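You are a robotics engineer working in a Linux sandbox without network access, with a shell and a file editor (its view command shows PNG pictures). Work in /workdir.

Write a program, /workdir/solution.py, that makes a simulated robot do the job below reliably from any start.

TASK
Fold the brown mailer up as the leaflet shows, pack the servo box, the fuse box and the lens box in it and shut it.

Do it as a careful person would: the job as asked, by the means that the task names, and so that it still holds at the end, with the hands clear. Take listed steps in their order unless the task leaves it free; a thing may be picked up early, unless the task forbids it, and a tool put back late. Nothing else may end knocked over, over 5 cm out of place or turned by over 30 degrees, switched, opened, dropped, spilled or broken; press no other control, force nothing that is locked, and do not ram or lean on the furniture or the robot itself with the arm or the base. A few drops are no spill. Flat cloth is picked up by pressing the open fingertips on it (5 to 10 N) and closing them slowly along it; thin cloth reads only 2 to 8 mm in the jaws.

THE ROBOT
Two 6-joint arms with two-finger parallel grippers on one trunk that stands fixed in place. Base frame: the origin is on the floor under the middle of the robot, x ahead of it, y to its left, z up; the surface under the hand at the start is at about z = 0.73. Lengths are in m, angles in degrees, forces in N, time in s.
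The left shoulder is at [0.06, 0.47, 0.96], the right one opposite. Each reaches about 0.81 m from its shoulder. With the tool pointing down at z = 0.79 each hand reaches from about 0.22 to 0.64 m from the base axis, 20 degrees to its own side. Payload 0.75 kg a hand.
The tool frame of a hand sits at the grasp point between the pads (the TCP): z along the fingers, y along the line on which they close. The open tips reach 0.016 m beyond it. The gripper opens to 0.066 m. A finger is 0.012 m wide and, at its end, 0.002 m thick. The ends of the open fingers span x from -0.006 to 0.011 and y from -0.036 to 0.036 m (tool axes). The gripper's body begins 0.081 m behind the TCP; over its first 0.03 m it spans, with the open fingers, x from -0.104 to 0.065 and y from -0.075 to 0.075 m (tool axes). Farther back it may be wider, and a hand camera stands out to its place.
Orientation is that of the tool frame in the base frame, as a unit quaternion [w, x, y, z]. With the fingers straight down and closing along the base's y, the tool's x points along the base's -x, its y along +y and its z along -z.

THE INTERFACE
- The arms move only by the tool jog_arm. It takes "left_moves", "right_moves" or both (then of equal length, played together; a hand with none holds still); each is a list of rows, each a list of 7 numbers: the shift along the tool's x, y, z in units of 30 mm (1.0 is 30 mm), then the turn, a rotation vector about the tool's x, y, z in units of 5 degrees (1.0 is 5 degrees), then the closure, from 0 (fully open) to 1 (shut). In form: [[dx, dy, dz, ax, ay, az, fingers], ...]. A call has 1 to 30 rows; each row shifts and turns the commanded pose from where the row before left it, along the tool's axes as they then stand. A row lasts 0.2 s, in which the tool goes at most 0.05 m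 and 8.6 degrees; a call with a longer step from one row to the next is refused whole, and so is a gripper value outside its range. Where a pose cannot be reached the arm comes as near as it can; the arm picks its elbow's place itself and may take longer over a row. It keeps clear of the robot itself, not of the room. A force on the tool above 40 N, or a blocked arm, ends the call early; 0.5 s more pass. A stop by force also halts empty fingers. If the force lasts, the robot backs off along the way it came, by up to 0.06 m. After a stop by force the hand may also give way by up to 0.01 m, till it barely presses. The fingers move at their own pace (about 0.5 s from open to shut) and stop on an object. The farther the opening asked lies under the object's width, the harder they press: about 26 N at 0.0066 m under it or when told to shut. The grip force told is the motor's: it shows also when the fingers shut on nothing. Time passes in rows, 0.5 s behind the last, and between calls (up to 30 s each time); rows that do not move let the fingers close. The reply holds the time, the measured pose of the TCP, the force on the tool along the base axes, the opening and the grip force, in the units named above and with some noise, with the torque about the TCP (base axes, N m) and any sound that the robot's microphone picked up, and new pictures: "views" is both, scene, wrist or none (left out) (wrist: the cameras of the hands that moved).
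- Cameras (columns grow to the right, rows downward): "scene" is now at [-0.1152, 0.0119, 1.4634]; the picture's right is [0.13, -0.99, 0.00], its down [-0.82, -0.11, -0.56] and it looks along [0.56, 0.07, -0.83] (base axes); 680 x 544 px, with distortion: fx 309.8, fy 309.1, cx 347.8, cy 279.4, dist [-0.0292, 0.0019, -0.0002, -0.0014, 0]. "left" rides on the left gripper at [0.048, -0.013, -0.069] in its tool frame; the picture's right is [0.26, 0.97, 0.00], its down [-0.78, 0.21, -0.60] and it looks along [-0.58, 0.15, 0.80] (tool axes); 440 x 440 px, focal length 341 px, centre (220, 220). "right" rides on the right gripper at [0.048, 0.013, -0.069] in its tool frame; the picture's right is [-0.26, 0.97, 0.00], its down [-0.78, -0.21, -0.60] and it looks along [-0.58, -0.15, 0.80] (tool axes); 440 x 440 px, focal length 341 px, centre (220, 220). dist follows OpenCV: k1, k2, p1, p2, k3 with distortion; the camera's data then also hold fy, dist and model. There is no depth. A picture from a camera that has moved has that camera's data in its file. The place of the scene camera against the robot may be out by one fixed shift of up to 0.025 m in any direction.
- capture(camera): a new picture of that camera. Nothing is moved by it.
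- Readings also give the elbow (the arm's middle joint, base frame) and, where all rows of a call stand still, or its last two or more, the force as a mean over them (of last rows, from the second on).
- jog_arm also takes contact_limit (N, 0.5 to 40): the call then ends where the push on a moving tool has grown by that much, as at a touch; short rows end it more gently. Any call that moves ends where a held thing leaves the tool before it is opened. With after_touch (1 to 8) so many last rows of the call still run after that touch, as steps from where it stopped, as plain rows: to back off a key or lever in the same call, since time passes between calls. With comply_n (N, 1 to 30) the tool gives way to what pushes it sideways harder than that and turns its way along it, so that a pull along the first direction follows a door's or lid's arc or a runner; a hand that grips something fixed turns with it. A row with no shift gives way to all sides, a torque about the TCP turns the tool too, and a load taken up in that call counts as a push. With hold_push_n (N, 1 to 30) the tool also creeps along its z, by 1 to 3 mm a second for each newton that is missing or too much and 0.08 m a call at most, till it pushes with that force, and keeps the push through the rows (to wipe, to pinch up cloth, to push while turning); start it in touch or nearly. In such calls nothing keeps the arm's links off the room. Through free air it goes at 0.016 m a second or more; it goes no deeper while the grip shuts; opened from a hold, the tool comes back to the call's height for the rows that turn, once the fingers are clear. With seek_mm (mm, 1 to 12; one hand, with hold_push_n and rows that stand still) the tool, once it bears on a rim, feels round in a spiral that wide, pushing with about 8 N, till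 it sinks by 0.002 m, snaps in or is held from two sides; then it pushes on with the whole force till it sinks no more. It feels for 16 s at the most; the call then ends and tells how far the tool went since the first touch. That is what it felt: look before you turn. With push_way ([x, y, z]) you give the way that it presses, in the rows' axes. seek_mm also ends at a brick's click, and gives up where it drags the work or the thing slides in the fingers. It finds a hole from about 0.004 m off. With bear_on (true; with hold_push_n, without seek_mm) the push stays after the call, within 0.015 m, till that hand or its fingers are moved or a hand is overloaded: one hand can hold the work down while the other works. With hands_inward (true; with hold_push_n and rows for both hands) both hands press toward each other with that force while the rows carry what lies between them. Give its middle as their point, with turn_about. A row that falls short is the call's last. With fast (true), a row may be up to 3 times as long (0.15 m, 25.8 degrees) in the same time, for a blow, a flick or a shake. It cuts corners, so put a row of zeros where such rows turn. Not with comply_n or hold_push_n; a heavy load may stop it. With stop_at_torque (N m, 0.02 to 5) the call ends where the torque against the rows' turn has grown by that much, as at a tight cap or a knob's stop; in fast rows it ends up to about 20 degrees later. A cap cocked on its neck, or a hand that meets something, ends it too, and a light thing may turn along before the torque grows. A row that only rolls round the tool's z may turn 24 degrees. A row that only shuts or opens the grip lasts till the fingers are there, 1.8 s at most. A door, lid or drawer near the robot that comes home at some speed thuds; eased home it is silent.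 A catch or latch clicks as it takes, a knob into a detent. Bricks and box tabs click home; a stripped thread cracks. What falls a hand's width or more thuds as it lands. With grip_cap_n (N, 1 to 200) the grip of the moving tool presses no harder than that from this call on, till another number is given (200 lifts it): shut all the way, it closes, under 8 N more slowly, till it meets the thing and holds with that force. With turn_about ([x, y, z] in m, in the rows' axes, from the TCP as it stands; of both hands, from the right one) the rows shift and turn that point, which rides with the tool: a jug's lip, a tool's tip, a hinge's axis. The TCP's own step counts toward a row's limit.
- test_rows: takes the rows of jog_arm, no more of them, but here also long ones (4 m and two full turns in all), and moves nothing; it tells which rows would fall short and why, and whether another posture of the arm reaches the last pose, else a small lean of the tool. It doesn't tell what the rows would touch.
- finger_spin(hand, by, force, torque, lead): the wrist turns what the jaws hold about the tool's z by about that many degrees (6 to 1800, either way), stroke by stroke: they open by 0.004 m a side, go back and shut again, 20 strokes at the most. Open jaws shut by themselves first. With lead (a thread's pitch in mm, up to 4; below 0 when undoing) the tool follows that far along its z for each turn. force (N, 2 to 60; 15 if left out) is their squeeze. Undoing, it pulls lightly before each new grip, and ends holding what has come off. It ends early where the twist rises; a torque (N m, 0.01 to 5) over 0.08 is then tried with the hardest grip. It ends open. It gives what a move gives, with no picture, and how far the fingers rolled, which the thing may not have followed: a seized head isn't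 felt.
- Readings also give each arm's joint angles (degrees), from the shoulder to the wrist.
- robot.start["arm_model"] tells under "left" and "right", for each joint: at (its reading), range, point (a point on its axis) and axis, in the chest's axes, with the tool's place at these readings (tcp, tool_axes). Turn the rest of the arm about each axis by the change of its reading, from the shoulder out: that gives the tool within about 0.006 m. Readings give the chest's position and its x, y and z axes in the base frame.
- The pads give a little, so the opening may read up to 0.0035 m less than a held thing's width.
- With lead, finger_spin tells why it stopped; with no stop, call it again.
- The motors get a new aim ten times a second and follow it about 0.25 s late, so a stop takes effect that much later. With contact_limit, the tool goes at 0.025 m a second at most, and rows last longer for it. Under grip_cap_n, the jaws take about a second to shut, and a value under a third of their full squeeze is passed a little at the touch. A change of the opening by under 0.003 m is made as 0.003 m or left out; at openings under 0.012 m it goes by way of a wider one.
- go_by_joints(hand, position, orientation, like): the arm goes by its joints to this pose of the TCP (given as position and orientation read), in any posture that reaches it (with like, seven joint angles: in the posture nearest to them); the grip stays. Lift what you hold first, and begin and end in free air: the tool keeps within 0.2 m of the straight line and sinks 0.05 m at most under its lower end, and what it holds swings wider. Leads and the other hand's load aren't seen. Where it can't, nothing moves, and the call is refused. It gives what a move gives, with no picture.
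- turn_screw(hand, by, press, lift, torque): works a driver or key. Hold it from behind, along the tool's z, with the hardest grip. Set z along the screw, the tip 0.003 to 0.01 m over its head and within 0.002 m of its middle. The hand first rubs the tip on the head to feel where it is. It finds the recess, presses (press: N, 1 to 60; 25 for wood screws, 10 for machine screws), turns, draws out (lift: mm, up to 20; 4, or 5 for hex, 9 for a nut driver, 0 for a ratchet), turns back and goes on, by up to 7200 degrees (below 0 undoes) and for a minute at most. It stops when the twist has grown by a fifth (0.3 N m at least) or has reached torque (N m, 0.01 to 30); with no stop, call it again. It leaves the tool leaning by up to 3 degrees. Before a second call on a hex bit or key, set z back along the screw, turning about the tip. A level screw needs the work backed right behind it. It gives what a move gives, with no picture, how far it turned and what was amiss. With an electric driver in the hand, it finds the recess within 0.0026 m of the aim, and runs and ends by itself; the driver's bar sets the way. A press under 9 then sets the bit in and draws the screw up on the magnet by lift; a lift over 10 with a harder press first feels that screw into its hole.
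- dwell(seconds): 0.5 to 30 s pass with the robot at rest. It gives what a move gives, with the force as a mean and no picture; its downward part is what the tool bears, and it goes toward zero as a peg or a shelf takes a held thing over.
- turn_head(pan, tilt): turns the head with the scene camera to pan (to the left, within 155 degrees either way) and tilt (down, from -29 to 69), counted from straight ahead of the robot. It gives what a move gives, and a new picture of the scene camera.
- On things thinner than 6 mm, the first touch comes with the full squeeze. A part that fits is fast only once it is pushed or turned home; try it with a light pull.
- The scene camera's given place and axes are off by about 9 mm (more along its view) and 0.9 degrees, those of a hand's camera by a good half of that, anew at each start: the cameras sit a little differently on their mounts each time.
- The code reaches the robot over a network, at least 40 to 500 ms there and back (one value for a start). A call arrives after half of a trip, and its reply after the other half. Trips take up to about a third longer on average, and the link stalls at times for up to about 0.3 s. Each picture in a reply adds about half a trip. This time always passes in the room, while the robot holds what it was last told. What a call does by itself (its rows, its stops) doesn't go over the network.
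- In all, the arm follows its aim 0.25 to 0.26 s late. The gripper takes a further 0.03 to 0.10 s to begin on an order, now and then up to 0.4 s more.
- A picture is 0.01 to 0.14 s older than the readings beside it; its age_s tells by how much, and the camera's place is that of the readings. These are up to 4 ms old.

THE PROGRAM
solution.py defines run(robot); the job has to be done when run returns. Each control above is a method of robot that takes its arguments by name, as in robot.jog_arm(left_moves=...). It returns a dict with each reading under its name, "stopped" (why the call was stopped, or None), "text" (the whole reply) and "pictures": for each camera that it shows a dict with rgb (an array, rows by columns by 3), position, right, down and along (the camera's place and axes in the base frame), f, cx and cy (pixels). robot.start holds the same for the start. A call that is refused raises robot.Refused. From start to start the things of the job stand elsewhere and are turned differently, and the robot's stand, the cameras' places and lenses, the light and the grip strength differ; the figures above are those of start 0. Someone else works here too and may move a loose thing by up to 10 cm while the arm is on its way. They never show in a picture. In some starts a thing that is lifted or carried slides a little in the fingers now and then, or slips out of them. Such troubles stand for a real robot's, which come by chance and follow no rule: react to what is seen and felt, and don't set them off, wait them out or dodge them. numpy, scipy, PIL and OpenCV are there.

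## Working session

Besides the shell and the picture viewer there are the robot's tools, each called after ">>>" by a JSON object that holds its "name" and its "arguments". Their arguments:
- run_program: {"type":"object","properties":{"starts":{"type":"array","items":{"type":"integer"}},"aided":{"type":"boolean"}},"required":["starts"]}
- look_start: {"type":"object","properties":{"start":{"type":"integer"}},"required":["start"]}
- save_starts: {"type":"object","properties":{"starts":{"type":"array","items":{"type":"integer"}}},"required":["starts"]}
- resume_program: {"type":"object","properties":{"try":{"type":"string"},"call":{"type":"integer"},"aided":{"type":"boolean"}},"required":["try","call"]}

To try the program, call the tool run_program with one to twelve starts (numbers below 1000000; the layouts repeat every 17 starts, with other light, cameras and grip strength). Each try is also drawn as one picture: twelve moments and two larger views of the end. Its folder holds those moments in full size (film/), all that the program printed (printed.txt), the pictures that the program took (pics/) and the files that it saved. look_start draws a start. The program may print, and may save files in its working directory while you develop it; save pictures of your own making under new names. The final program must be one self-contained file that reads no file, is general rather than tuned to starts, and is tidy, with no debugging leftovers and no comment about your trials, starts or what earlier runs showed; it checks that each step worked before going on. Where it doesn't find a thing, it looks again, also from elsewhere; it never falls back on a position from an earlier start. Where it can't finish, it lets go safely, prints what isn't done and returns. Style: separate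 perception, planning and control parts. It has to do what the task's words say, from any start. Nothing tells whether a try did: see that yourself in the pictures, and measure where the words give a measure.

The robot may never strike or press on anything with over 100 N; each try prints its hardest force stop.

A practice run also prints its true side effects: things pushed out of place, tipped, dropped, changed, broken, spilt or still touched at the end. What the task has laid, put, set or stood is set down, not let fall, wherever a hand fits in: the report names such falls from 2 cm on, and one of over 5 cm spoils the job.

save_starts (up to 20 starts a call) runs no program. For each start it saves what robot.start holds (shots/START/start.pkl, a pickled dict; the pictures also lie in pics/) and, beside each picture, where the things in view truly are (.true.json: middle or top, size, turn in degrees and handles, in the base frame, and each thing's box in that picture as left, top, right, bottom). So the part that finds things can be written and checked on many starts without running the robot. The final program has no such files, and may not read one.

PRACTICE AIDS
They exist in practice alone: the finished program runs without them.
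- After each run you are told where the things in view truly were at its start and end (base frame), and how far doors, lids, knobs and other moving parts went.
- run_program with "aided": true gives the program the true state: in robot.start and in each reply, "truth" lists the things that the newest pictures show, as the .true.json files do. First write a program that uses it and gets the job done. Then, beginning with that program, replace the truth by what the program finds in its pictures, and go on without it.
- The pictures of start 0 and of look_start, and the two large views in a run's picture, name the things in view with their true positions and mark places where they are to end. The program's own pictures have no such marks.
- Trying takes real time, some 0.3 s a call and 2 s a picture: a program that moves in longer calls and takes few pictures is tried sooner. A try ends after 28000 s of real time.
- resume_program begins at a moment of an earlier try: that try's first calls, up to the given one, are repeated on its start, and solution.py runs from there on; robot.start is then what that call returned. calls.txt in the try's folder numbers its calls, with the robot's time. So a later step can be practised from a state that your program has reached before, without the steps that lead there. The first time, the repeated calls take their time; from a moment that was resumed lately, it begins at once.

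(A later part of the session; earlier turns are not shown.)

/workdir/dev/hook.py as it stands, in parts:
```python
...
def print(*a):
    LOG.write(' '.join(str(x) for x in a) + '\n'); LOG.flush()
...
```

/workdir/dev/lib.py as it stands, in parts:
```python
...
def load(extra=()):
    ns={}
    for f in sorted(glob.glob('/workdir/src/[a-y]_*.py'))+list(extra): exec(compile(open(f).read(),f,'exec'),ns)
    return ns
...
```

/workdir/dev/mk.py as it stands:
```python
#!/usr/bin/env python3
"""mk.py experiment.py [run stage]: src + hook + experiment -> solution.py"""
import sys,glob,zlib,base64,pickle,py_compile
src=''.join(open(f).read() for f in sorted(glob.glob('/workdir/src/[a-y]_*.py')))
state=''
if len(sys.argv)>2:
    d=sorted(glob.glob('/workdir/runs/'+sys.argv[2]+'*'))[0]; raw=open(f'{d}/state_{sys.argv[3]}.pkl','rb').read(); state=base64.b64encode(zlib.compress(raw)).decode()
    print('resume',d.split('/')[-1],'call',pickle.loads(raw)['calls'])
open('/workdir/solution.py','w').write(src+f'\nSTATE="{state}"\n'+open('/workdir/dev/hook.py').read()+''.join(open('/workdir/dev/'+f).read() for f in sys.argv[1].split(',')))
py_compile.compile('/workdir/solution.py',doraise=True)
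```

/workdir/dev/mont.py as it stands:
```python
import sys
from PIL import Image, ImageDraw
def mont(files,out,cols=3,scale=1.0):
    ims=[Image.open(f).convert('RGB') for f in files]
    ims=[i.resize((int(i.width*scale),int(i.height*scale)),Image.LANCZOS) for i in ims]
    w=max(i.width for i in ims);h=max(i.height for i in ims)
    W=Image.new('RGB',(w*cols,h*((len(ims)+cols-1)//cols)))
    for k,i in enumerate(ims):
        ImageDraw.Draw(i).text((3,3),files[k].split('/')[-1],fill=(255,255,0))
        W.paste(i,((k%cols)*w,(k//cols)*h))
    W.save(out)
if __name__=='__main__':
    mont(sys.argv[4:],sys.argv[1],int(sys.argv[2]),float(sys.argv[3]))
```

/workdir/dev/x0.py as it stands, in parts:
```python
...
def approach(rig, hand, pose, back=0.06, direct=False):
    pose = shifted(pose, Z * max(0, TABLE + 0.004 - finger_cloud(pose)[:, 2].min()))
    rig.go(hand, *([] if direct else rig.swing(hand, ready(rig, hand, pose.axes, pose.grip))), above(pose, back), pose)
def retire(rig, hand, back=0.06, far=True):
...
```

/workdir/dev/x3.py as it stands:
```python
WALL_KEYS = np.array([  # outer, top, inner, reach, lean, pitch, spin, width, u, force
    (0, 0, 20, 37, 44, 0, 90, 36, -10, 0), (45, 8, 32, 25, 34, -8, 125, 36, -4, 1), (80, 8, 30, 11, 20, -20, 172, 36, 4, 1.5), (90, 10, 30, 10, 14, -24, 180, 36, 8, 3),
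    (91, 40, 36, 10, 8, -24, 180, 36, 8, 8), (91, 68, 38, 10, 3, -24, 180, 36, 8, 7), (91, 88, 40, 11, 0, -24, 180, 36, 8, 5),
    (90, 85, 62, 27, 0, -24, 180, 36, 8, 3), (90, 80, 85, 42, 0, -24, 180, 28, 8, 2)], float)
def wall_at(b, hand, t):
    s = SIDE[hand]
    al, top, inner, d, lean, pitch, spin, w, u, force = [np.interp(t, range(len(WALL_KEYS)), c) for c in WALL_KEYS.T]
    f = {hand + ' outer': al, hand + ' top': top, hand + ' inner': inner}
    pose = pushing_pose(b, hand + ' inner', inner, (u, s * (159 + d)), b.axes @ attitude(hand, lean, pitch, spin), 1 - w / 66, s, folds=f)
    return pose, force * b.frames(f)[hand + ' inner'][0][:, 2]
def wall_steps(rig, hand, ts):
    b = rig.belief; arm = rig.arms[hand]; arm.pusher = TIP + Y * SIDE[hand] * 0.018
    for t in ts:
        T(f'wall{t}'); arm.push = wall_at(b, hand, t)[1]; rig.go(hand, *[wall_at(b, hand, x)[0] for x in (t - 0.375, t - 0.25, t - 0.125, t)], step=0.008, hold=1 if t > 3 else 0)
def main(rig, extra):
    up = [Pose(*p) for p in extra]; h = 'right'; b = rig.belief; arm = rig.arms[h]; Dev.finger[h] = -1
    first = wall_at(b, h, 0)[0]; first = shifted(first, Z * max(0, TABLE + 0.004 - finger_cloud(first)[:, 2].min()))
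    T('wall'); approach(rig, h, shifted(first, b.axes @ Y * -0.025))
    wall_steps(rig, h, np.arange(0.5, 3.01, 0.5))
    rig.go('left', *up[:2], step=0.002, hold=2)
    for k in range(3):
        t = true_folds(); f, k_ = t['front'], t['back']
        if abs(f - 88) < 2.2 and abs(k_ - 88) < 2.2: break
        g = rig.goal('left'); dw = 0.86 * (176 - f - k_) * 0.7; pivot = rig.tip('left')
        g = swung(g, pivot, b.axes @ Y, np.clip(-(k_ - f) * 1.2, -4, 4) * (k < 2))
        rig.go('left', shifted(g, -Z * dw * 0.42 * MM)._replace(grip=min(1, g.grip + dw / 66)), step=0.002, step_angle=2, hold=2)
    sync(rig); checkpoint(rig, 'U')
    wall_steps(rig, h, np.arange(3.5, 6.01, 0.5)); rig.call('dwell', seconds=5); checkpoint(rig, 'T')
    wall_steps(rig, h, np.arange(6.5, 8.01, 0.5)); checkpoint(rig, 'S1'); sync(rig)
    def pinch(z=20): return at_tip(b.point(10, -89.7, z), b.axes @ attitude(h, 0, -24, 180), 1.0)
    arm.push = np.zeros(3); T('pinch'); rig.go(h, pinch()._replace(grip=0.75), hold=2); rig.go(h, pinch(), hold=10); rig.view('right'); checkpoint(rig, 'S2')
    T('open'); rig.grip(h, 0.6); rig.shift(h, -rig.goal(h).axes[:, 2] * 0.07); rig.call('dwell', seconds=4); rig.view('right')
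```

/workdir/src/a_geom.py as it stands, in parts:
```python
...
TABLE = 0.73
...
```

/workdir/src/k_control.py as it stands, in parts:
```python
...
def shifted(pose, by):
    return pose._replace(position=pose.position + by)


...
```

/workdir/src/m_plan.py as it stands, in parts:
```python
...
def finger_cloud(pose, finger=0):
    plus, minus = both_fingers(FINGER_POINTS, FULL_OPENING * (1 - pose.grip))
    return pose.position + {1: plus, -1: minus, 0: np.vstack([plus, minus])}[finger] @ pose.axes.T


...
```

```bash
cd /workdir; python3 - <<'E'
s=open('dev/x3.py').read()
a=s.index("    (0, 0, 20"); b=s.index("def wall_at")
s=s[:a]+"""    (0, 0, 22, 42, 44, 0, 90, 34, -12, 0), (0, 5, 36, 27, 44, 0, 90, 34, -12, 0), (45, 10, 36, 40, 34, -8, 125, 34, -4, 1.5), (88, 8, 32, 40, 16, -22, 175, 34, 6, 1.5),
    (68, 2, 26, 10, 18, -22, 175, 34, 6, 0), (90, 10, 30, 10, 14, -24, 180, 34, 8, 3),
    (91, 40, 36, 10, 8, -24, 180, 34, 8, 8), (91, 68, 38, 10, 3, -24, 180, 34, 8, 7), (91, 88, 40, 11, 0, -24, 180, 34, 8, 5),
    (90, 85, 62, 27, 0, -24, 180, 34, 8, 3), (90, 80, 85, 42, 0, -24, 180, 28, 8, 2)], float)
"""+s[b:]
s=s.replace("    return pose, force *","    pose = shifted(pose, Z * max(0, TABLE + 0.004 - finger_cloud(pose)[:, 2].min()))\n    return pose, force *")
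s=s.replace("hold=1 if t > 3","hold=1 if t > 5").replace("np.arange(0.5, 3.01, 0.5)","np.arange(0.5, 5.01, 0.5)").replace("np.arange(3.5, 6.01, 0.5)","np.arange(5.5, 8.01, 0.5)").replace("np.arange(6.5, 8.01, 0.5)","np.arange(8.5, 10.01, 0.5)")
open('dev/x3.py','w').write(s)
E
python3 dev/mk.py x0.py,x3.py 043 H
```

```text
resume 043_start4 call 203
```

>>> {"name": "resume_program", "arguments": {"try": "043_start4", "call": 203, "aided": true}}

```text
start 4: the program ran to its end; ended at 529 s after 32 calls; force stops 0; side effects: mailer left back ear is still touched; mailer left front ear is still touched; mailer left dust is still touched; picture: runs/060_start4/film.png
truly, at the start (base frame, m): brown mailer middle [0.306, 0.06, 0.731], turned -89.0 degrees; servo box middle [0.438, -0.231, 0.739], turned -18.0 degrees; brown mailer inside top [0.31, 0.06, 0.733], turned -89.0 degrees; fuse box middle [0.296, 0.344, 0.739], turned -11.0 degrees; lens box middle [0.403, 0.298, 0.739], turned 87.0 degrees; brown mailer right outer wall middle [0.307, -0.063, 0.731], turned to -0.0 degrees (shut 90.0, open 0.0); brown mailer right wall top middle [0.307, -0.096, 0.731], turned to 0.0 degrees (shut 90.0, open 0.0); brown mailer right back ear middle [0.392, -0.054, 0.731], turned to 0.0 degrees (shut 90.0, open 0.0); brown mailer right inner wall middle [0.308, -0.129, 0.731], turned to 0.0 degrees (shut 90.0, open 0.0); brown mailer left back ear middle [0.39, 0.175, 0.731], turned to 0.0 degrees (shut 90.0, open 0.0); brown mailer right front ear middle [0.222, -0.056, 0.731], turned to -0.0 degrees (shut 90.0, open 0.0); brown mailer left inner wall middle [0.304, 0.248, 0.731], turned to 0.0 degrees (shut 90.0, open 0.0); brown mailer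 left wall top middle [0.305, 0.215, 0.731], turned to 0.0 degrees (shut 90.0, open 0.0); brown mailer right lid wing middle [0.478, -0.043, 0.731], turned to 0.0 degrees (shut 90.0, open 0.0); brown mailer back wall middle [0.392, 0.06, 0.731], turned to -0.0 degrees (shut 90.0, open 0.0); brown mailer left outer wall middle [0.305, 0.183, 0.731], turned to -0.0 degrees (shut 90.0, open 0.0)
truly, at the end (base frame, m): brown mailer middle [0.391, 0.027, 0.731], turned -79.0 degrees; brown mailer inside top [0.395, 0.027, 0.733], turned -79.0 degrees; fuse box middle [0.296, 0.344, 0.739], turned -11.0 degrees; lens box middle [0.403, 0.298, 0.739], turned 87.0 degrees; brown mailer left back ear middle [0.409, 0.111, 0.76], turned to 116.3 degrees (shut 90.0, open 0.0); brown mailer right wall top middle [0.409, -0.062, 0.792], turned to 69.5 degrees (shut 90.0, open 0.0); brown mailer left front ear middle [0.343, 0.1, 0.759], turned to 109.3 degrees (shut 90.0, open 0.0); brown mailer right front ear middle [0.378, -0.068, 0.759], turned to 89.5 degrees (shut 90.0, open 0.0); brown mailer right inner wall middle [0.408, -0.058, 0.764], turned to 109.0 degrees (shut 90.0, open 0.0); brown mailer right outer wall middle [0.409, -0.065, 0.761], turned to 89.9 degrees (shut 90.0, open 0.0); brown mailer left outer wall middle [0.367, 0.147, 0.732], turned to 0.7 degrees (shut 90.0, open 0.0); brown mailer back wall middle [0.447, 0.038, 0.761], turned to 89.7 degrees (shut 90.0, open 0.0); brown mailer left lid wing middle [0.43, 0.14, 0.846], turned to -3.6 degrees (shut 90.0, open 0.0); brown mailer right lid wing middle [0.467, -0.064, 0.846], turned to 4.8 degrees (shut 90.0, open 0.0); brown mailer right back ear middle [0.44, -0.056, 0.76], turned to 89.5 degrees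 (shut 90.0, open 0.0); brown mailer front wall middle [0.336, 0.016, 0.761], turned to 91.2 degrees (shut 90.0, open 0.0)
truly, parts that move: brown mailer right outer wall turns from 90 (shut) to 0 (open) degrees: -0 at the start, -0 to 90.6 on the way, 89.9 at the end; brown mailer right wall top turns from 90 (shut) to 0 (open) degrees: 0 at the start, -0.6 to 98.5 on the way, 69.5 at the end; brown mailer right back ear turns from 90 (shut) to 0 (open) degrees: 0 at the start, 0 to 93.7 on the way, 89.5 at the end; brown mailer right inner wall turns from 90 (shut) to 0 (open) degrees: 0 at the start, 0 to 109.9 on the way, 109 at the end; brown mailer left back ear turns from 90 (shut) to 0 (open) degrees: 0 at the start, 0 to 116.4 on the way, 116.3 at the end; brown mailer right front ear turns from 90 (shut) to 0 (open) degrees: -0 at the start, -0 to 96.5 on the way, 89.5 at the end; brown mailer left inner wall turns from 90 (shut) to 0 (open) degrees: 0 at the start, 0 to 23.3 on the way, 23.3 at the end; brown mailer left wall top turns from 90 (shut) to 0 (open) degrees: 0 at the start, -0.2 to 0 on the way, -0.2 at the end
```

```bash
cd /workdir; bash dev/L
```

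```text
/workdir/runs/060_start4
#204 wall r:-6,-260,96 e9,-27,88 F1,0,2 w34.4/0 M391,8,7 f=75 b=77 lfe=91 lbe=94 li=23 ri=18
#205 wall r:-12,-231,7 e0,1,-1 F-4,-2,4 w34.4/0 M391,8,7 f=75 b=77 lfe=91 lbe=94 li=23 ri=18
#206 wall0.5 r:-9,-212,5 e4,-11,-3 F-6,-12,8 w34.6/0 M392,9,8 f=75 b=77 lfe=91 lbe=94 li=23 ri=17
#207 wall1.0 r:-8,-212,5 e7,-18,-3 F-9,-18,13 w33.6/0 M392,9,8 f=75 b=77 lfe=92 lbe=95 li=23 ri=17
#208 wall1.5 r:-6,-178,52 e1,-1,-2 F4,-0,-6 w34.4/0 M390,19,8 f=78 b=79 lfe=104 lbe=107 ro=13 rt=8 ri=35
#209 wall2.0 r:-6,-141,87 e-2,2,-2 F2,0,-4 w34.2/0 M390,19,8 f=78 b=79 lfe=104 lbe=107 rfe=96 ro=36 rt=10 ri=40
#210 wall2.5 r:0,-107,102 e-1,2,-0 F-3,-6,2 w34.2/0 M390,20,8 f=78 b=79 lfe=104 lbe=107 rfe=96 rbe=88 ro=56 rt=10 ri=40
#211 wall3.0 r:5,-70,100 e-1,3,-1 F-4,-6,3 w34.2/0 M390,20,8 f=78 b=79 lfe=104 lbe=107 rfe=96 rbe=88 ro=80 rt=9 ri=39
#212 wall3.5 r:6,-99,91 e0,1,0 F4,5,-3 w34.2/0 M390,20,8 f=78 b=80 lfe=104 lbe=107 rfe=96 rbe=88 ro=70 rt=6 ri=30
#213 wall4.0 r:7,-123,71 e1,0,-2 F0,2,3 w34.2/0 M390,20,8 f=78 b=80 lfe=104 lbe=107 rfe=96 rbe=88 ro=60 rt=4 ri=27
#214 wall4.5 r:7,-102,75 e-1,2,-2 F-3,-7,3 w34.2/0 M390,20,8 f=78 b=80 lfe=104 lbe=107 rfe=96 rbe=88 ro=72 rt=4 ri=26
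#215 wall5.0 r:7,-83,76 e-2,5,-2 F-2,-7,4 w34.2/0 M390,20,8 f=78 b=80 lfe=104 lbe=107 rfe=96 rbe=89 ro=87 rt=4 ri=26
#216 wall5.0 l:5,69,49 e0,-0,-1 F-3,1,16 w18.4/0 M390,20,8 f=84 b=87 lfe=104 lbe=110 rfe=96 rbe=89 ro=87 rt=4 ri=26
#217 wall5.0 l:7,69,49 e2,-1,-0 F7,-4,14 w15.4/0 M390,20,8 f=88 b=87 lfe=104 lbe=111 lw=-1 rfe=96 rbe=89 ro=88 rt=4 ri=25
== U at call 217 M390,20,8 f=88 b=87 lfe=104 lbe=111 lw=-1 rfe=96 rbe=89 ro=88 rt=4 ri=25
#218 wall5.5 r:8,-87,72 e1,-3,-3 F-6,-12,8 w33.6/0 M391,23,10 f=88 b=88 lfe=106 lbe=114 lw=-1 rfe=96 rbe=93 ro=91 rt=16 ri=33
#219 wall6.0 r:8,-81,68 e1,-2,-4 F-3,-8,10 w34.0/0 M391,23,10 f=88 b=88 lfe=106 lbe=114 lw=-1 rfe=96 rbe=94 ro=91 rt=52 ri=34
#220 wall6.5 r:8,-80,64 e0,-3,-4 F-3,-4,9 w34.4/0 M391,23,10 f=88 b=88 lfe=106 lbe=113 lw=-1 rfe=96 rbe=93 ro=90 rt=77 ri=30
#221 wall7.0 r:8,-80,61 e1,-5,-2 F-5,-5,9 w34.4/0 M391,23,10 f=88 b=88 lfe=106 lbe=113 lw=-1 rfe=96 rbe=89 ro=89 rt=93 ri=30
#222 wall7.5 r:10,-80,59 e2,-5,-1 F-5,-4,11 w34.6/1 M391,23,10 f=88 b=88 lfe=106 lbe=113 lw=-1 rfe=89 rbe=89 ro=88 rt=98 ri=32
#223 wall8.0 r:11,-79,58 e3,-4,1 F-4,-3,10 w34.6/1 M391,23,10 f=88 b=88 lfe=106 lbe=113 lw=-1 rfe=89 rbe=89 ro=88 rt=98 ri=35
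#224 wall8.0 M391,23,10 f=88 b=88 lfe=106 lbe=113 lw=-1 rfe=89 rbe=89 ro=88 rt=98 ri=35
== T at call 224 M391,23,10 f=88 b=88 lfe=106 lbe=113 lw=-1 rfe=89 rbe=89 ro=88 rt=98 ri=35
   near r:ri=3
#225 wall8.5 r:13,-74,50 e5,-3,1 F-2,-2,8 w34.8/1 M391,23,10 f=88 b=88 lfe=106 lbe=113 lw=-1 rfe=89 rbe=89 ro=89 rt=98 ri=46
   near r:ri=-1
#226 wall9.0 r:13,-72,41 e5,-2,1 F-2,-3,6 w34.8/1 M391,23,10 f=88 b=88 lfe=106 lbe=113 lw=-1 rfe=89 rbe=89 ro=89 rt=98 ri=56
   near r:ri=-1
#227 wall9.5 r:13,-71,33 e5,-1,2 F-0,1,5 w32.0/1 M391,23,10 f=88 b=88 lfe=106 lbe=113 lw=-1 rfe=89 rbe=89 ro=89 rt=98 ri=62
   near r:ri=-1
#228 wall10.0 r:13,-70,28 e4,3,6 F-2,2,9 w29.8/2 M391,23,10 f=88 b=88 lfe=106 lbe=113 lw=-1 rfe=89 rbe=89 ro=89 rt=98 ri=62
== S1 at call 228 M391,23,10 f=88 b=88 lfe=106 lbe=113 lw=-1 rfe=89 rbe=89 ro=89 rt=98 ri=62
#229 pinch r:9,-74,22 e-2,6,2 F-5,-7,6 w19.2/20 M391,23,10 f=89 b=88 lfe=106 lbe=113 lw=-1 rfe=90 rbe=90 ro=90 rt=83 ri=83
#230 pinch r:12,-81,22 e1,4,2 F-5,-6,6 w8.4/21 M391,27,11 f=91 b=90 lfe=109 lbe=116 lw=-4 rfe=90 rbe=90 ro=90 rt=70 ri=110
#231 pinch M391,27,11 f=91 b=90 lfe=109 lbe=116 lw=-4 rfe=90 rbe=90 ro=90 rt=70 ri=110 right
== S2 at call 231 M391,27,11 f=91 b=90 lfe=109 lbe=116 lw=-4 rfe=90 rbe=90 ro=90 rt=70 ri=110
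#232 open r:11,-73,22 e0,4,1 F-1,-2,0 w26.4/0 M391,27,11 f=91 b=90 lfe=109 lbe=116 lw=-4 rfe=90 rbe=90 ro=90 rt=70 ri=109
#233 open r:-17,-78,82 e1,-1,-2 F4,7,-3 w26.4/0 M391,27,11 f=91 b=90 lfe=109 lbe=116 lw=-4 rfe=90 rbe=90 ro=90 rt=70 ri=109
#234 open M391,27,11 f=91 b=90 lfe=109 lbe=116 lw=-4 rfe=90 rbe=90 ro=90 rt=70 ri=109
#235 open M391,27,11 f=91 b=90 lfe=109 lbe=116 lw=-4 rfe=90 rbe=90 ro=90 rt=70 ri=109 right
```

```bash
cd /workdir; python3 - <<'E'
import pickle,json
L=pickle.load(open('runs/060_start4/log.pkl','rb'))
for e in L:
    if 228<=e['n']<=233: print(e['n'],[k for k in e['reply'] if not k.startswith(('left','right','chest'))], [l for l in e['reply']['text'].split('\n') if not l.startswith(('left_','right_','chest','head','time'))], e['reply'].get('sound'))
E
tail -12 runs/060*/calls.txt | cut -c1-200; ls runs/060*/pics; python3 dev/mont.py /tmp/m.png 3 1.3 runs/060*/pics/*right.png runs/060*/film/11*
```

```text
228 ['stopped', 'text', 'time', 'head pan, tilt', 'taken', 'pictures', 'arm_model'] ["right joints allow a turn about the tool's z of: [280.0, -60.0]"] None
229 ['stopped', 'text', 'time', 'head pan, tilt', 'taken', 'pictures', 'arm_model'] ["right joints allow a turn about the tool's z of: [280.0, -60.0]"] None
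230 ['stopped', 'text', 'time', 'head pan, tilt', 'taken', 'pictures', 'arm_model'] ["right joints allow a turn about the tool's z of: [280.0, -60.0]"] None
231 ['stopped', 'text', 'time', 'head pan, tilt', 'taken', 'pictures', 'arm_model'] ['taken'] None
232 ['stopped', 'text', 'time', 'head pan, tilt', 'taken', 'pictures', 'arm_model'] ["right joints allow a turn about the tool's z of: [280.0, -60.0]"] None
233 ['stopped', 'text', 'time', 'head pan, tilt', 'taken', 'pictures', 'arm_model'] ["right joints allow a turn about the tool's z of: [280.0, -60.0]"] None
224 510.1 s dwell
225 511.7 s jog_arm
226 513.3 s jog_arm
227 514.9 s jog_arm
228 516.5 s jog_arm
229 518.2 s jog_arm
230 521.1 s jog_arm
231 521.1 s capture
232 523.4 s jog_arm
233 524.6 s jog_arm
234 529.1 s dwell
235 529.2 s capture
261_scene.json
261_scene.png
291_right.json
291_right.png
295_right.json
295_right.png
```

View /tmp/m.png

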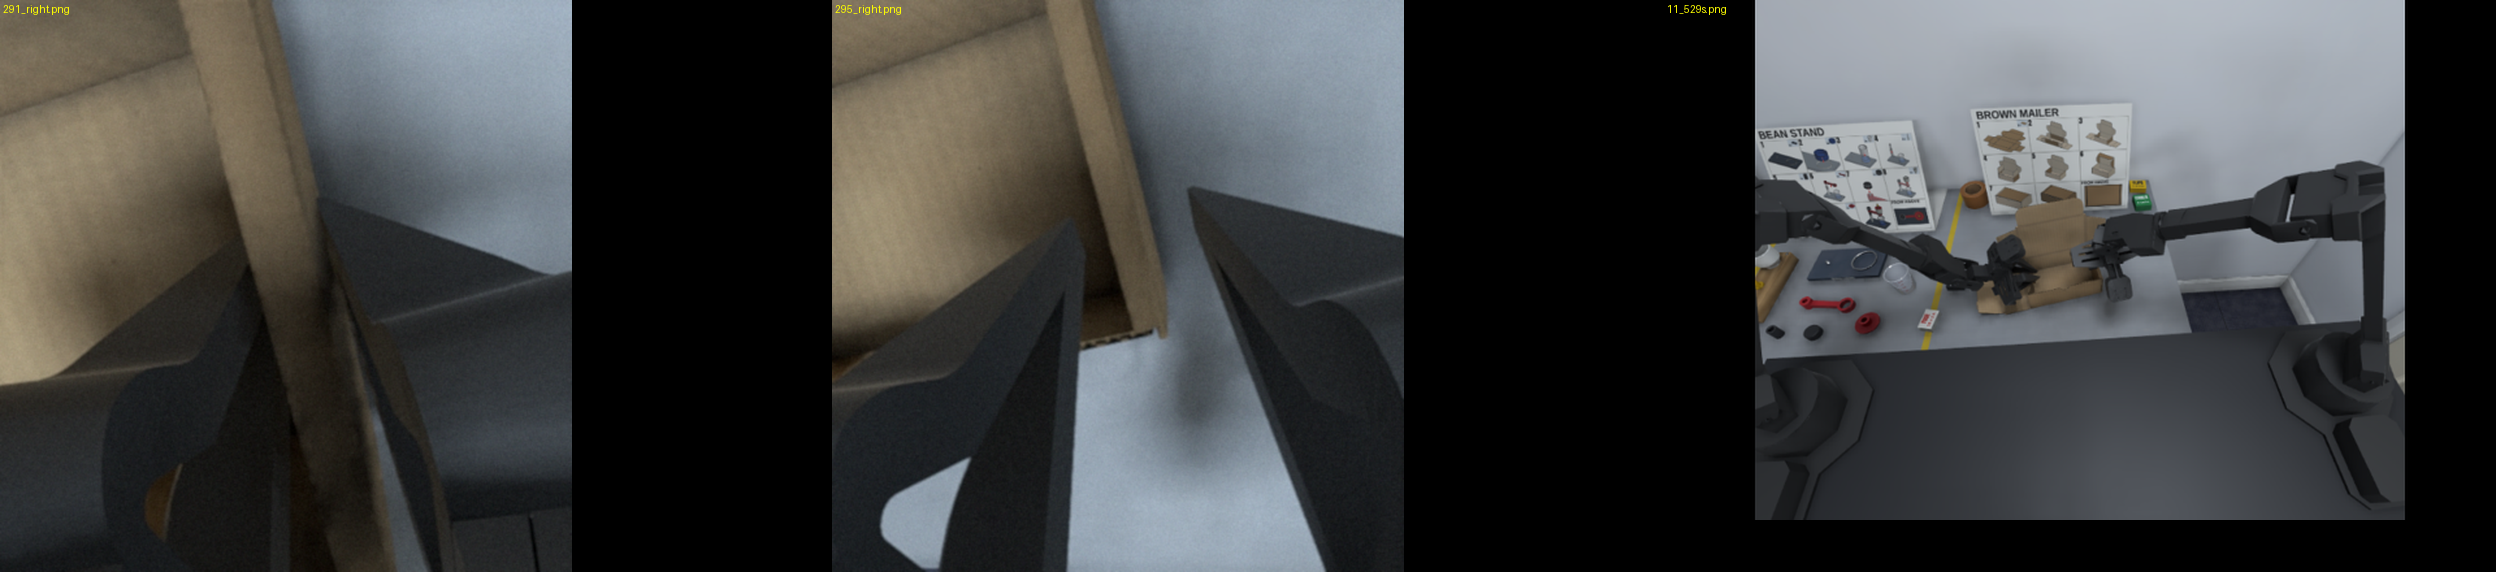

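```bash
cd /workdir && ls && ls dev src && wc -l src/* dev/*.py && cat dev/x3.py
```

```text
__pycache__
dev
pics
runs
shots
solution.py
src
start0
dev:
L
base.py
cal0.py
cal1.py
cal2.py
cal3.py
e1.py
e2.py
f1.py
ff.py
hook.py
kin.py
kin0.py
last.sh
lib.py
lib0.py
lib1.py
maps.py
mk.py
mk.sh
mont.py
opt.py
plot.py
stiff.py
x0.py
x1.py
x2.py
x3.py

src:
a_geom.py
b_model.py
c_belief.py
k_control.py
m_plan.py
  135 src/a_geom.py
   99 src/b_model.py
  262 src/c_belief.py
  166 src/k_control.py
   61 src/m_plan.py
   20 dev/base.py
   18 dev/cal0.py
   74 dev/cal1.py
   26 dev/cal2.py
   37 dev/cal3.py
   36 dev/e1.py
   25 dev/e2.py
   20 dev/f1.py
   23 dev/ff.py
   92 dev/hook.py
   18 dev/kin.py
   27 dev/kin0.py
   31 dev/lib.py
   86 dev/lib0.py
   45 dev/lib1.py
   16 dev/maps.py
   10 dev/mk.py
   13 dev/mont.py
   46 dev/opt.py
   13 dev/plot.py
   22 dev/stiff.py
  204 dev/x0.py
    4 dev/x1.py
   16 dev/x2.py
   34 dev/x3.py
 1679 total
WALL_KEYS = np.array([  # outer, top, inner, reach, lean, pitch, spin, width, u, force
    (0, 0, 22, 42, 44, 0, 90, 34, -12, 0), (0, 5, 36, 27, 44, 0, 90, 34, -12, 0), (45, 10, 36, 40, 34, -8, 125, 34, -4, 1.5), (88, 8, 32, 40, 16, -22, 175, 34, 6, 1.5),
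    (68, 2, 26, 10, 18, -22, 175, 34, 6, 0), (90, 10, 30, 10, 14, -24, 180, 34, 8, 3),
    (91, 40, 36, 10, 8, -24, 180, 34, 8, 8), (91, 68, 38, 10, 3, -24, 180, 34, 8, 7), (91, 88, 40, 11, 0, -24, 180, 34, 8, 5),
    (90, 85, 62, 27, 0, -24, 180, 34, 8, 3), (90, 80, 85, 42, 0, -24, 180, 28, 8, 2)], float)
def wall_at(b, hand, t):
    s = SIDE[hand]
    al, top, inner, d, lean, pitch, spin, w, u, force = [np.interp(t, range(len(WALL_KEYS)), c) for c in WALL_KEYS.T]
    f = {hand + ' outer': al, hand + ' top': top, hand + ' inner': inner}
    pose = pushing_pose(b, hand + ' inner', inner, (u, s * (159 + d)), b.axes @ attitude(hand, lean, pitch, spin), 1 - w / 66, s, folds=f)
    pose = shifted(pose, Z * max(0, TABLE + 0.004 - finger_cloud(pose)[:, 2].min()))
    return pose, force * b.frames(f)[hand + ' inner'][0][:, 2]
def wall_steps(rig, hand, ts):
    b = rig.belief; arm = rig.arms[hand]; arm.pusher = TIP + Y * SIDE[hand] * 0.018
    for t in ts:
        T(f'wall{t}'); arm.push = wall_at(b, hand, t)[1]; rig.go(hand, *[wall_at(b, hand, x)[0] for x in (t - 0.375, t - 0.25, t - 0.125, t)], step=0.008, hold=1 if t > 5 else 0)
def main(rig, extra):
    up = [Pose(*p) for p in extra]; h = 'right'; b = rig.belief; arm = rig.arms[h]; Dev.finger[h] = -1
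    first = wall_at(b, h, 0)[0]; first = shifted(first, Z * max(0, TABLE + 0.004 - finger_cloud(first)[:, 2].min()))
    T('wall'); approach(rig, h, shifted(first, b.axes @ Y * -0.025))
    wall_steps(rig, h, np.arange(0.5, 5.01, 0.5))
    rig.go('left', *up[:2], step=0.002, hold=2)
    for k in range(3):
        t = true_folds(); f, k_ = t['front'], t['back']
        if abs(f - 88) < 2.2 and abs(k_ - 88) < 2.2: break
        g = rig.goal('left'); dw = 0.86 * (176 - f - k_) * 0.7; pivot = rig.tip('left')
        g = swung(g, pivot, b.axes @ Y, np.clip(-(k_ - f) * 1.2, -4, 4) * (k < 2))
        rig.go('left', shifted(g, -Z * dw * 0.42 * MM)._replace(grip=min(1, g.grip + dw / 66)), step=0.002, step_angle=2, hold=2)
    sync(rig); checkpoint(rig, 'U')
    wall_steps(rig, h, np.arange(5.5, 8.01, 0.5)); rig.call('dwell', seconds=5); checkpoint(rig, 'T')
    wall_steps(rig, h, np.arange(8.5, 10.01, 0.5)); checkpoint(rig, 'S1'); sync(rig)
    def pinch(z=20): return at_tip(b.point(10, -89.7, z), b.axes @ attitude(h, 0, -24, 180), 1.0)
    arm.push = np.zeros(3); T('pinch'); rig.go(h, pinch()._replace(grip=0.75), hold=2); rig.go(h, pinch(), hold=10); rig.view('right'); checkpoint(rig, 'S2')
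    T('open'); rig.grip(h, 0.6); rig.shift(h, -rig.goal(h).axes[:, 2] * 0.07); rig.call('dwell', seconds=4); rig.view('right')
```

```bash
cd /workdir && cat src/a_geom.py src/b_model.py
```

```text
from collections import namedtuple

import cv2
import numpy as np
from scipy.ndimage import map_coordinates
from scipy.spatial import ConvexHull, cKDTree
from scipy.spatial.transform import Rotation

# ----------------------------------------------------------------------------
# Geometry and arm kinematics
# ----------------------------------------------------------------------------

MM = 0.001
TABLE = 0.73
X, Y, Z = np.eye(3)
DOWN = np.diag([-1.0, 1.0, -1.0])
SIDE = {"left": 1, "right": -1}
OTHER = {"left": "right", "right": "left"}


class Failure(Exception):
    """A step that cannot be completed."""


def vec(*values):
    return np.array(values, float)


def turn(axis, angle):
    """Rotation matrix about a unit axis (radians)."""
    k = np.array([[0, -axis[2], axis[1]], [axis[2], 0, -axis[0]], [-axis[1], axis[0], 0]])
    return np.eye(3) + np.sin(angle) * k + (1 - np.cos(angle)) * k @ k


def rot(axis, degrees):
    return turn(axis, np.radians(degrees))


def from_rotvec(v):
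    angle = np.linalg.norm(v)
    return turn(v / angle, angle) if angle > 1e-12 else np.eye(3)


def to_rotvec(matrix):
    return Rotation.from_matrix(matrix).as_rotvec()


def wrap(angle, period=2 * np.pi):
    return (angle + period / 2) % period - period / 2


SHOULDER = {"left": vec(0.06, 0.47, 0.96), "right": vec(0.06, -0.47, 0.96)}
UPPER_ARM, UPPER_ARM_SKEW = np.hypot(0.05955, 0.3), np.arctan2(0.05955, 0.3)
FOREARM, WRIST_TO_TCP = 0.3, 0.1997
FLANGE = np.array([[0, 0, 1.0], [0, 1, 0], [-1, 0, 0]])


def chain(hand, q):
    """Tool position, tool axes, and a point and the axis of each joint."""
    shoulder, waist = SHOULDER[hand], turn(Z, q[0])
    elbow = shoulder + waist @ turn(Y, q[1] + UPPER_ARM_SKEW) @ (UPPER_ARM * Z)
    forearm = waist @ turn(Y, q[1] + q[2] - np.pi / 2)
    wrist = elbow + FOREARM * forearm[:, 0]
    rolled = forearm @ turn(X, q[3])
    axes = rolled @ turn(Y, q[4]) @ turn(X, q[5]) @ FLANGE
    points = np.array([shoulder, shoulder, elbow, wrist, wrist, wrist])
    directions = np.array([Z, waist[:, 1], waist[:, 1], forearm[:, 0], rolled[:, 1], axes[:, 2]])
    return wrist + WRIST_TO_TCP * axes[:, 2], axes, points, directions


def inverse_kinematics(hand, position, axes, near):
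    """The joint angles nearest to `near` that give this tool pose, or None."""
    d = position - WRIST_TO_TCP * axes[:, 2] - SHOULDER[hand]
    cosine = (d @ d - UPPER_ARM ** 2 - FOREARM ** 2) / (2 * UPPER_ARM * FOREARM)
    if abs(cosine) > 1:
        return None
    bend, waist = np.arccos(cosine), np.arctan2(d[1], d[0])
    shoulder = (np.arctan2(np.hypot(d[0], d[1]), d[2]) - UPPER_ARM_SKEW
                - np.arctan2(FOREARM * np.sin(bend), UPPER_ARM + FOREARM * cosine))
    elbow = bend + UPPER_ARM_SKEW
    m = (turn(Z, waist) @ turn(Y, shoulder + elbow - np.pi / 2)).T @ axes @ FLANGE.T
    roll, pitch, spin = np.arctan2(m[1, 0], -m[2, 0]), np.arccos(np.clip(m[0, 0], -1, 1)), np.arctan2(m[0, 1], m[0, 2])
    options = [near + wrap(vec(waist, shoulder, elbow, *wrist) - near)
               for wrist in ((roll, pitch, spin), (roll + np.pi, -pitch, spin + np.pi))]
    return min(options, key=lambda q: np.abs(q - near).sum())


def upright_joints(hand, position, axes):
    """The joint angles for a tool pose with the wrist bent the usual way and not wound up, or None."""
    q = inverse_kinematics(hand, position, axes, vec(0, 0, 1.5, 0, 1, 0))
    return q if q is None or q[4] > 0 else wrap(q * (1, 1, 1, 1, -1, 1) + (0, 0, 0, np.pi, 0, np.pi))


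def read_pose(reply, hand):
    w, x, y, z = reply[hand + "_orientation"]
    return vec(*reply[hand + "_position"]), Rotation.from_quat([x, y, z, w]).as_matrix()


def read_joints(reply, hand):
    """Joint angles as the motors read them, refined by the finer reading of the tool's pose."""
    j, s = np.radians(reply[hand + "_joint angles"]), -SIDE[hand]
    coarse = vec(s * j[0], j[1], j[3], s * j[4], j[5], s * j[6])
    fine = inverse_kinematics(hand, *read_pose(reply, hand), coarse)
    return coarse if fine is None else fine


def box_corners(low, high):
    return np.array([(x, y, z) for x in (low[0], high[0]) for y in (low[1], high[1]) for z in (low[2], high[2])]) * MM


def surface_points(corners, spacing):
    """Points spread over the convex hull of some corners."""
    points = []
    for a, b, c in corners[ConvexHull(corners).simplices]:
        n = int(np.ceil(max(np.linalg.norm(d) for d in (b - a, c - a, c - b)) / spacing))
        points += [a + (b - a) * i / n + (c - a) * j / n for i in range(n + 1) for j in range(n + 1 - i)]
    points = np.vstack([corners, points])
    return points[np.union1d(np.unique(np.round(points / spacing), axis=0, return_index=True)[1], range(len(corners)))]


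# The hand, as convex solids in the tool frame. A finger's y counts from the inner face of its tip.
TIP = vec(1.5, 0, 17) * MM
FULL_OPENING = 0.066
FINGER = np.vstack([box_corners((x0, y0, z), (x1, y1, z))[::2] for z, x0, x1, y0, y1 in (
    (17, -4, 7.5, 0, 1.5), (-33, -19, 23, 5, 25), (-52, -26, 32, 7, 28), (-72, -17, 20, 8, 28))])
HAND_BODY = [box_corners((-20, -75, -95), (22, 75, -71)), box_corners((-42, -22, -130), (32, 22, -92)),
             box_corners((-36, -36, -215), (36, 36, -130)), box_corners((-104, -24, -134), (-42, 24, -92)),
             box_corners((43, -25, -89), (65, 25, -68))]
FINGER_POINTS = surface_points(FINGER, 3 * MM)
BODY_POINTS = np.vstack([surface_points(part, 8 * MM) for part in HAND_BODY])


def both_fingers(points, opening):
    return [(points + Y * opening / 2) * (1, s, 1) for s in (1, -1)]


# ----------------------------------------------------------------------------
# The mailer: a tree of rigid panels. Its frame stands on the table under the
# middle of the floor, with u toward the lid, v to the left and z up.
# ----------------------------------------------------------------------------

CARD = 3 * MM


class Panel:
    """One panel as it lies in the flat blank; a positive fold lifts it off the table."""

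    def __init__(self, parent, hinge, outward, outline):
        self.parent = parent
        self.hinge = vec(hinge[0] * MM, hinge[1] * MM, CARD / 2)
        self.outward = vec(*outward, 0)
        self.axis = np.cross(self.outward, Z)
        self.outline = np.array([(u * MM, v * MM, CARD / 2) for u, v in outline])


def mirrored(half):
    return half + [(u, -v) for u, v in reversed(half)]


def make_panels():
    panels = {
        "floor": Panel(None, (0, 0), (1, 0), mirrored([(-56.5, 93), (56.5, 93)])),
        "front": Panel("floor", (-56.5, 0), (-1, 0),
                       mirrored([(-106, 4), (-110, 9.5), (-115.7, 11.5), (-115.7, 89.7), (-56.5, 89.7)])),
        "back": Panel("floor", (56.5, 0), (1, 0), mirrored([(56.5, 89.7), (115.8, 89.7)])),
        "lid": Panel("back", (115.8, 0), (1, 0), mirrored([(115.8, 82), (225.5, 82)])),
        "tuck": Panel("lid", (225.5, 0), (1, 0),
                      mirrored([(225.5, 78), (260.3, 78), (269, 74.7), (275.3, 68.7), (279.3, 60)])),
    }
    ear = [(60.4, 89.7), (60.4, 137), (64.5, 141.5), (98.6, 141.5), (112.3, 116.6), (114.6, 89.7)]
    wing = [(118.8, 82), (121.7, 95), (128.3, 104.8), (137.6, 114), (147.9, 122), (165.5, 132.4),
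            (202.4, 132.4), (220.3, 82)]
    inner = [(-54, 159), (-51.3, 216), (-41, 216), (-39, 219), (-20, 219), (-18, 216)]
    inner += [(-u, v) for u, v in reversed(inner)]
    for side, s in SIDE.items():
        for name, parent, v, outline in (
                ("front ear", "front", 89.7, [(-u, v) for u, v in ear]),
                ("back ear", "back", 89.7, ear),
                ("wing", "lid", 82, wing),
                ("outer", "floor", 93, [(-58, 93), (-58, 152.3), (58, 152.3), (58, 93)]),
                ("top", side + " outer", 152.3, [(-54.3, 152.3), (-54, 159), (54, 159), (54.3, 152.3)]),
                ("inner", side + " top", 159, inner)):
            panels[f"{side} {name}"] = Panel(parent, (0, s * v), (0, s), [(a, s * b) for a, b in outline])
    return panels


PANELS = make_panels()
HINGES = list(PANELS)[1:]


def lineage(name):
    """The hinges between the floor and this panel."""
    return [] if name == "floor" else lineage(PANELS[name].parent) + [name]


def panel_frames(origin, axes, folds):
    """For each panel the rotation and shift that take its flat coordinates to the base frame."""
    frames = {"floor": (axes, origin)}
    for name in HINGES:
        panel = PANELS[name]
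        rotation, shift = frames[panel.parent]
        folded = rotation @ turn(panel.axis, folds[name])
        frames[name] = folded, shift + (rotation - folded) @ panel.hinge
    return frames


def inside_outline(outline, points):
    """Which points lie within a polygon (first two coordinates)."""
    a, b = outline[:, None, :2], np.roll(outline, -1, 0)[:, None, :2]
    u, v = points[..., 0], points[..., 1]
    crosses = (a[..., 1] > v) != (b[..., 1] > v)
    along = (v - a[..., 1]) / np.where(crosses, b[..., 1] - a[..., 1], 1)
    return (crosses & (u < a[..., 0] + along * (b[..., 0] - a[..., 0]))).sum(0) % 2 == 1


def rim_samples(spacing=4 * MM):
    """Points along the cut edges: panel, flat place, outward normal, and free room beyond."""
    samples = []
    for name, panel in PANELS.items():
        for a, b in zip(panel.outline, np.roll(panel.outline, -1, 0)):
            length = np.linalg.norm(b - a)
            if length < 6 * MM:
                continue
            normal = np.cross((b - a) / length, Z)
            if inside_outline(panel.outline, ((a + b) / 2 + 0.3 * MM * normal)[None])[0]:
                normal = -normal
            count = int(length / spacing)
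            samples += [(name, a + (b - a) * (k + 1) / (count + 1), normal) for k in range(count)]
    names, points, normals = (np.array(column) for column in zip(*samples))
    covered = [np.any([inside_outline(p.outline, points + reach * normals) for p in PANELS.values()], 0)
               for reach in (0.5 * MM, 4 * MM)]
    keep = ~covered[0]
    return names[keep], points[keep], normals[keep], ~covered[1][keep]
```

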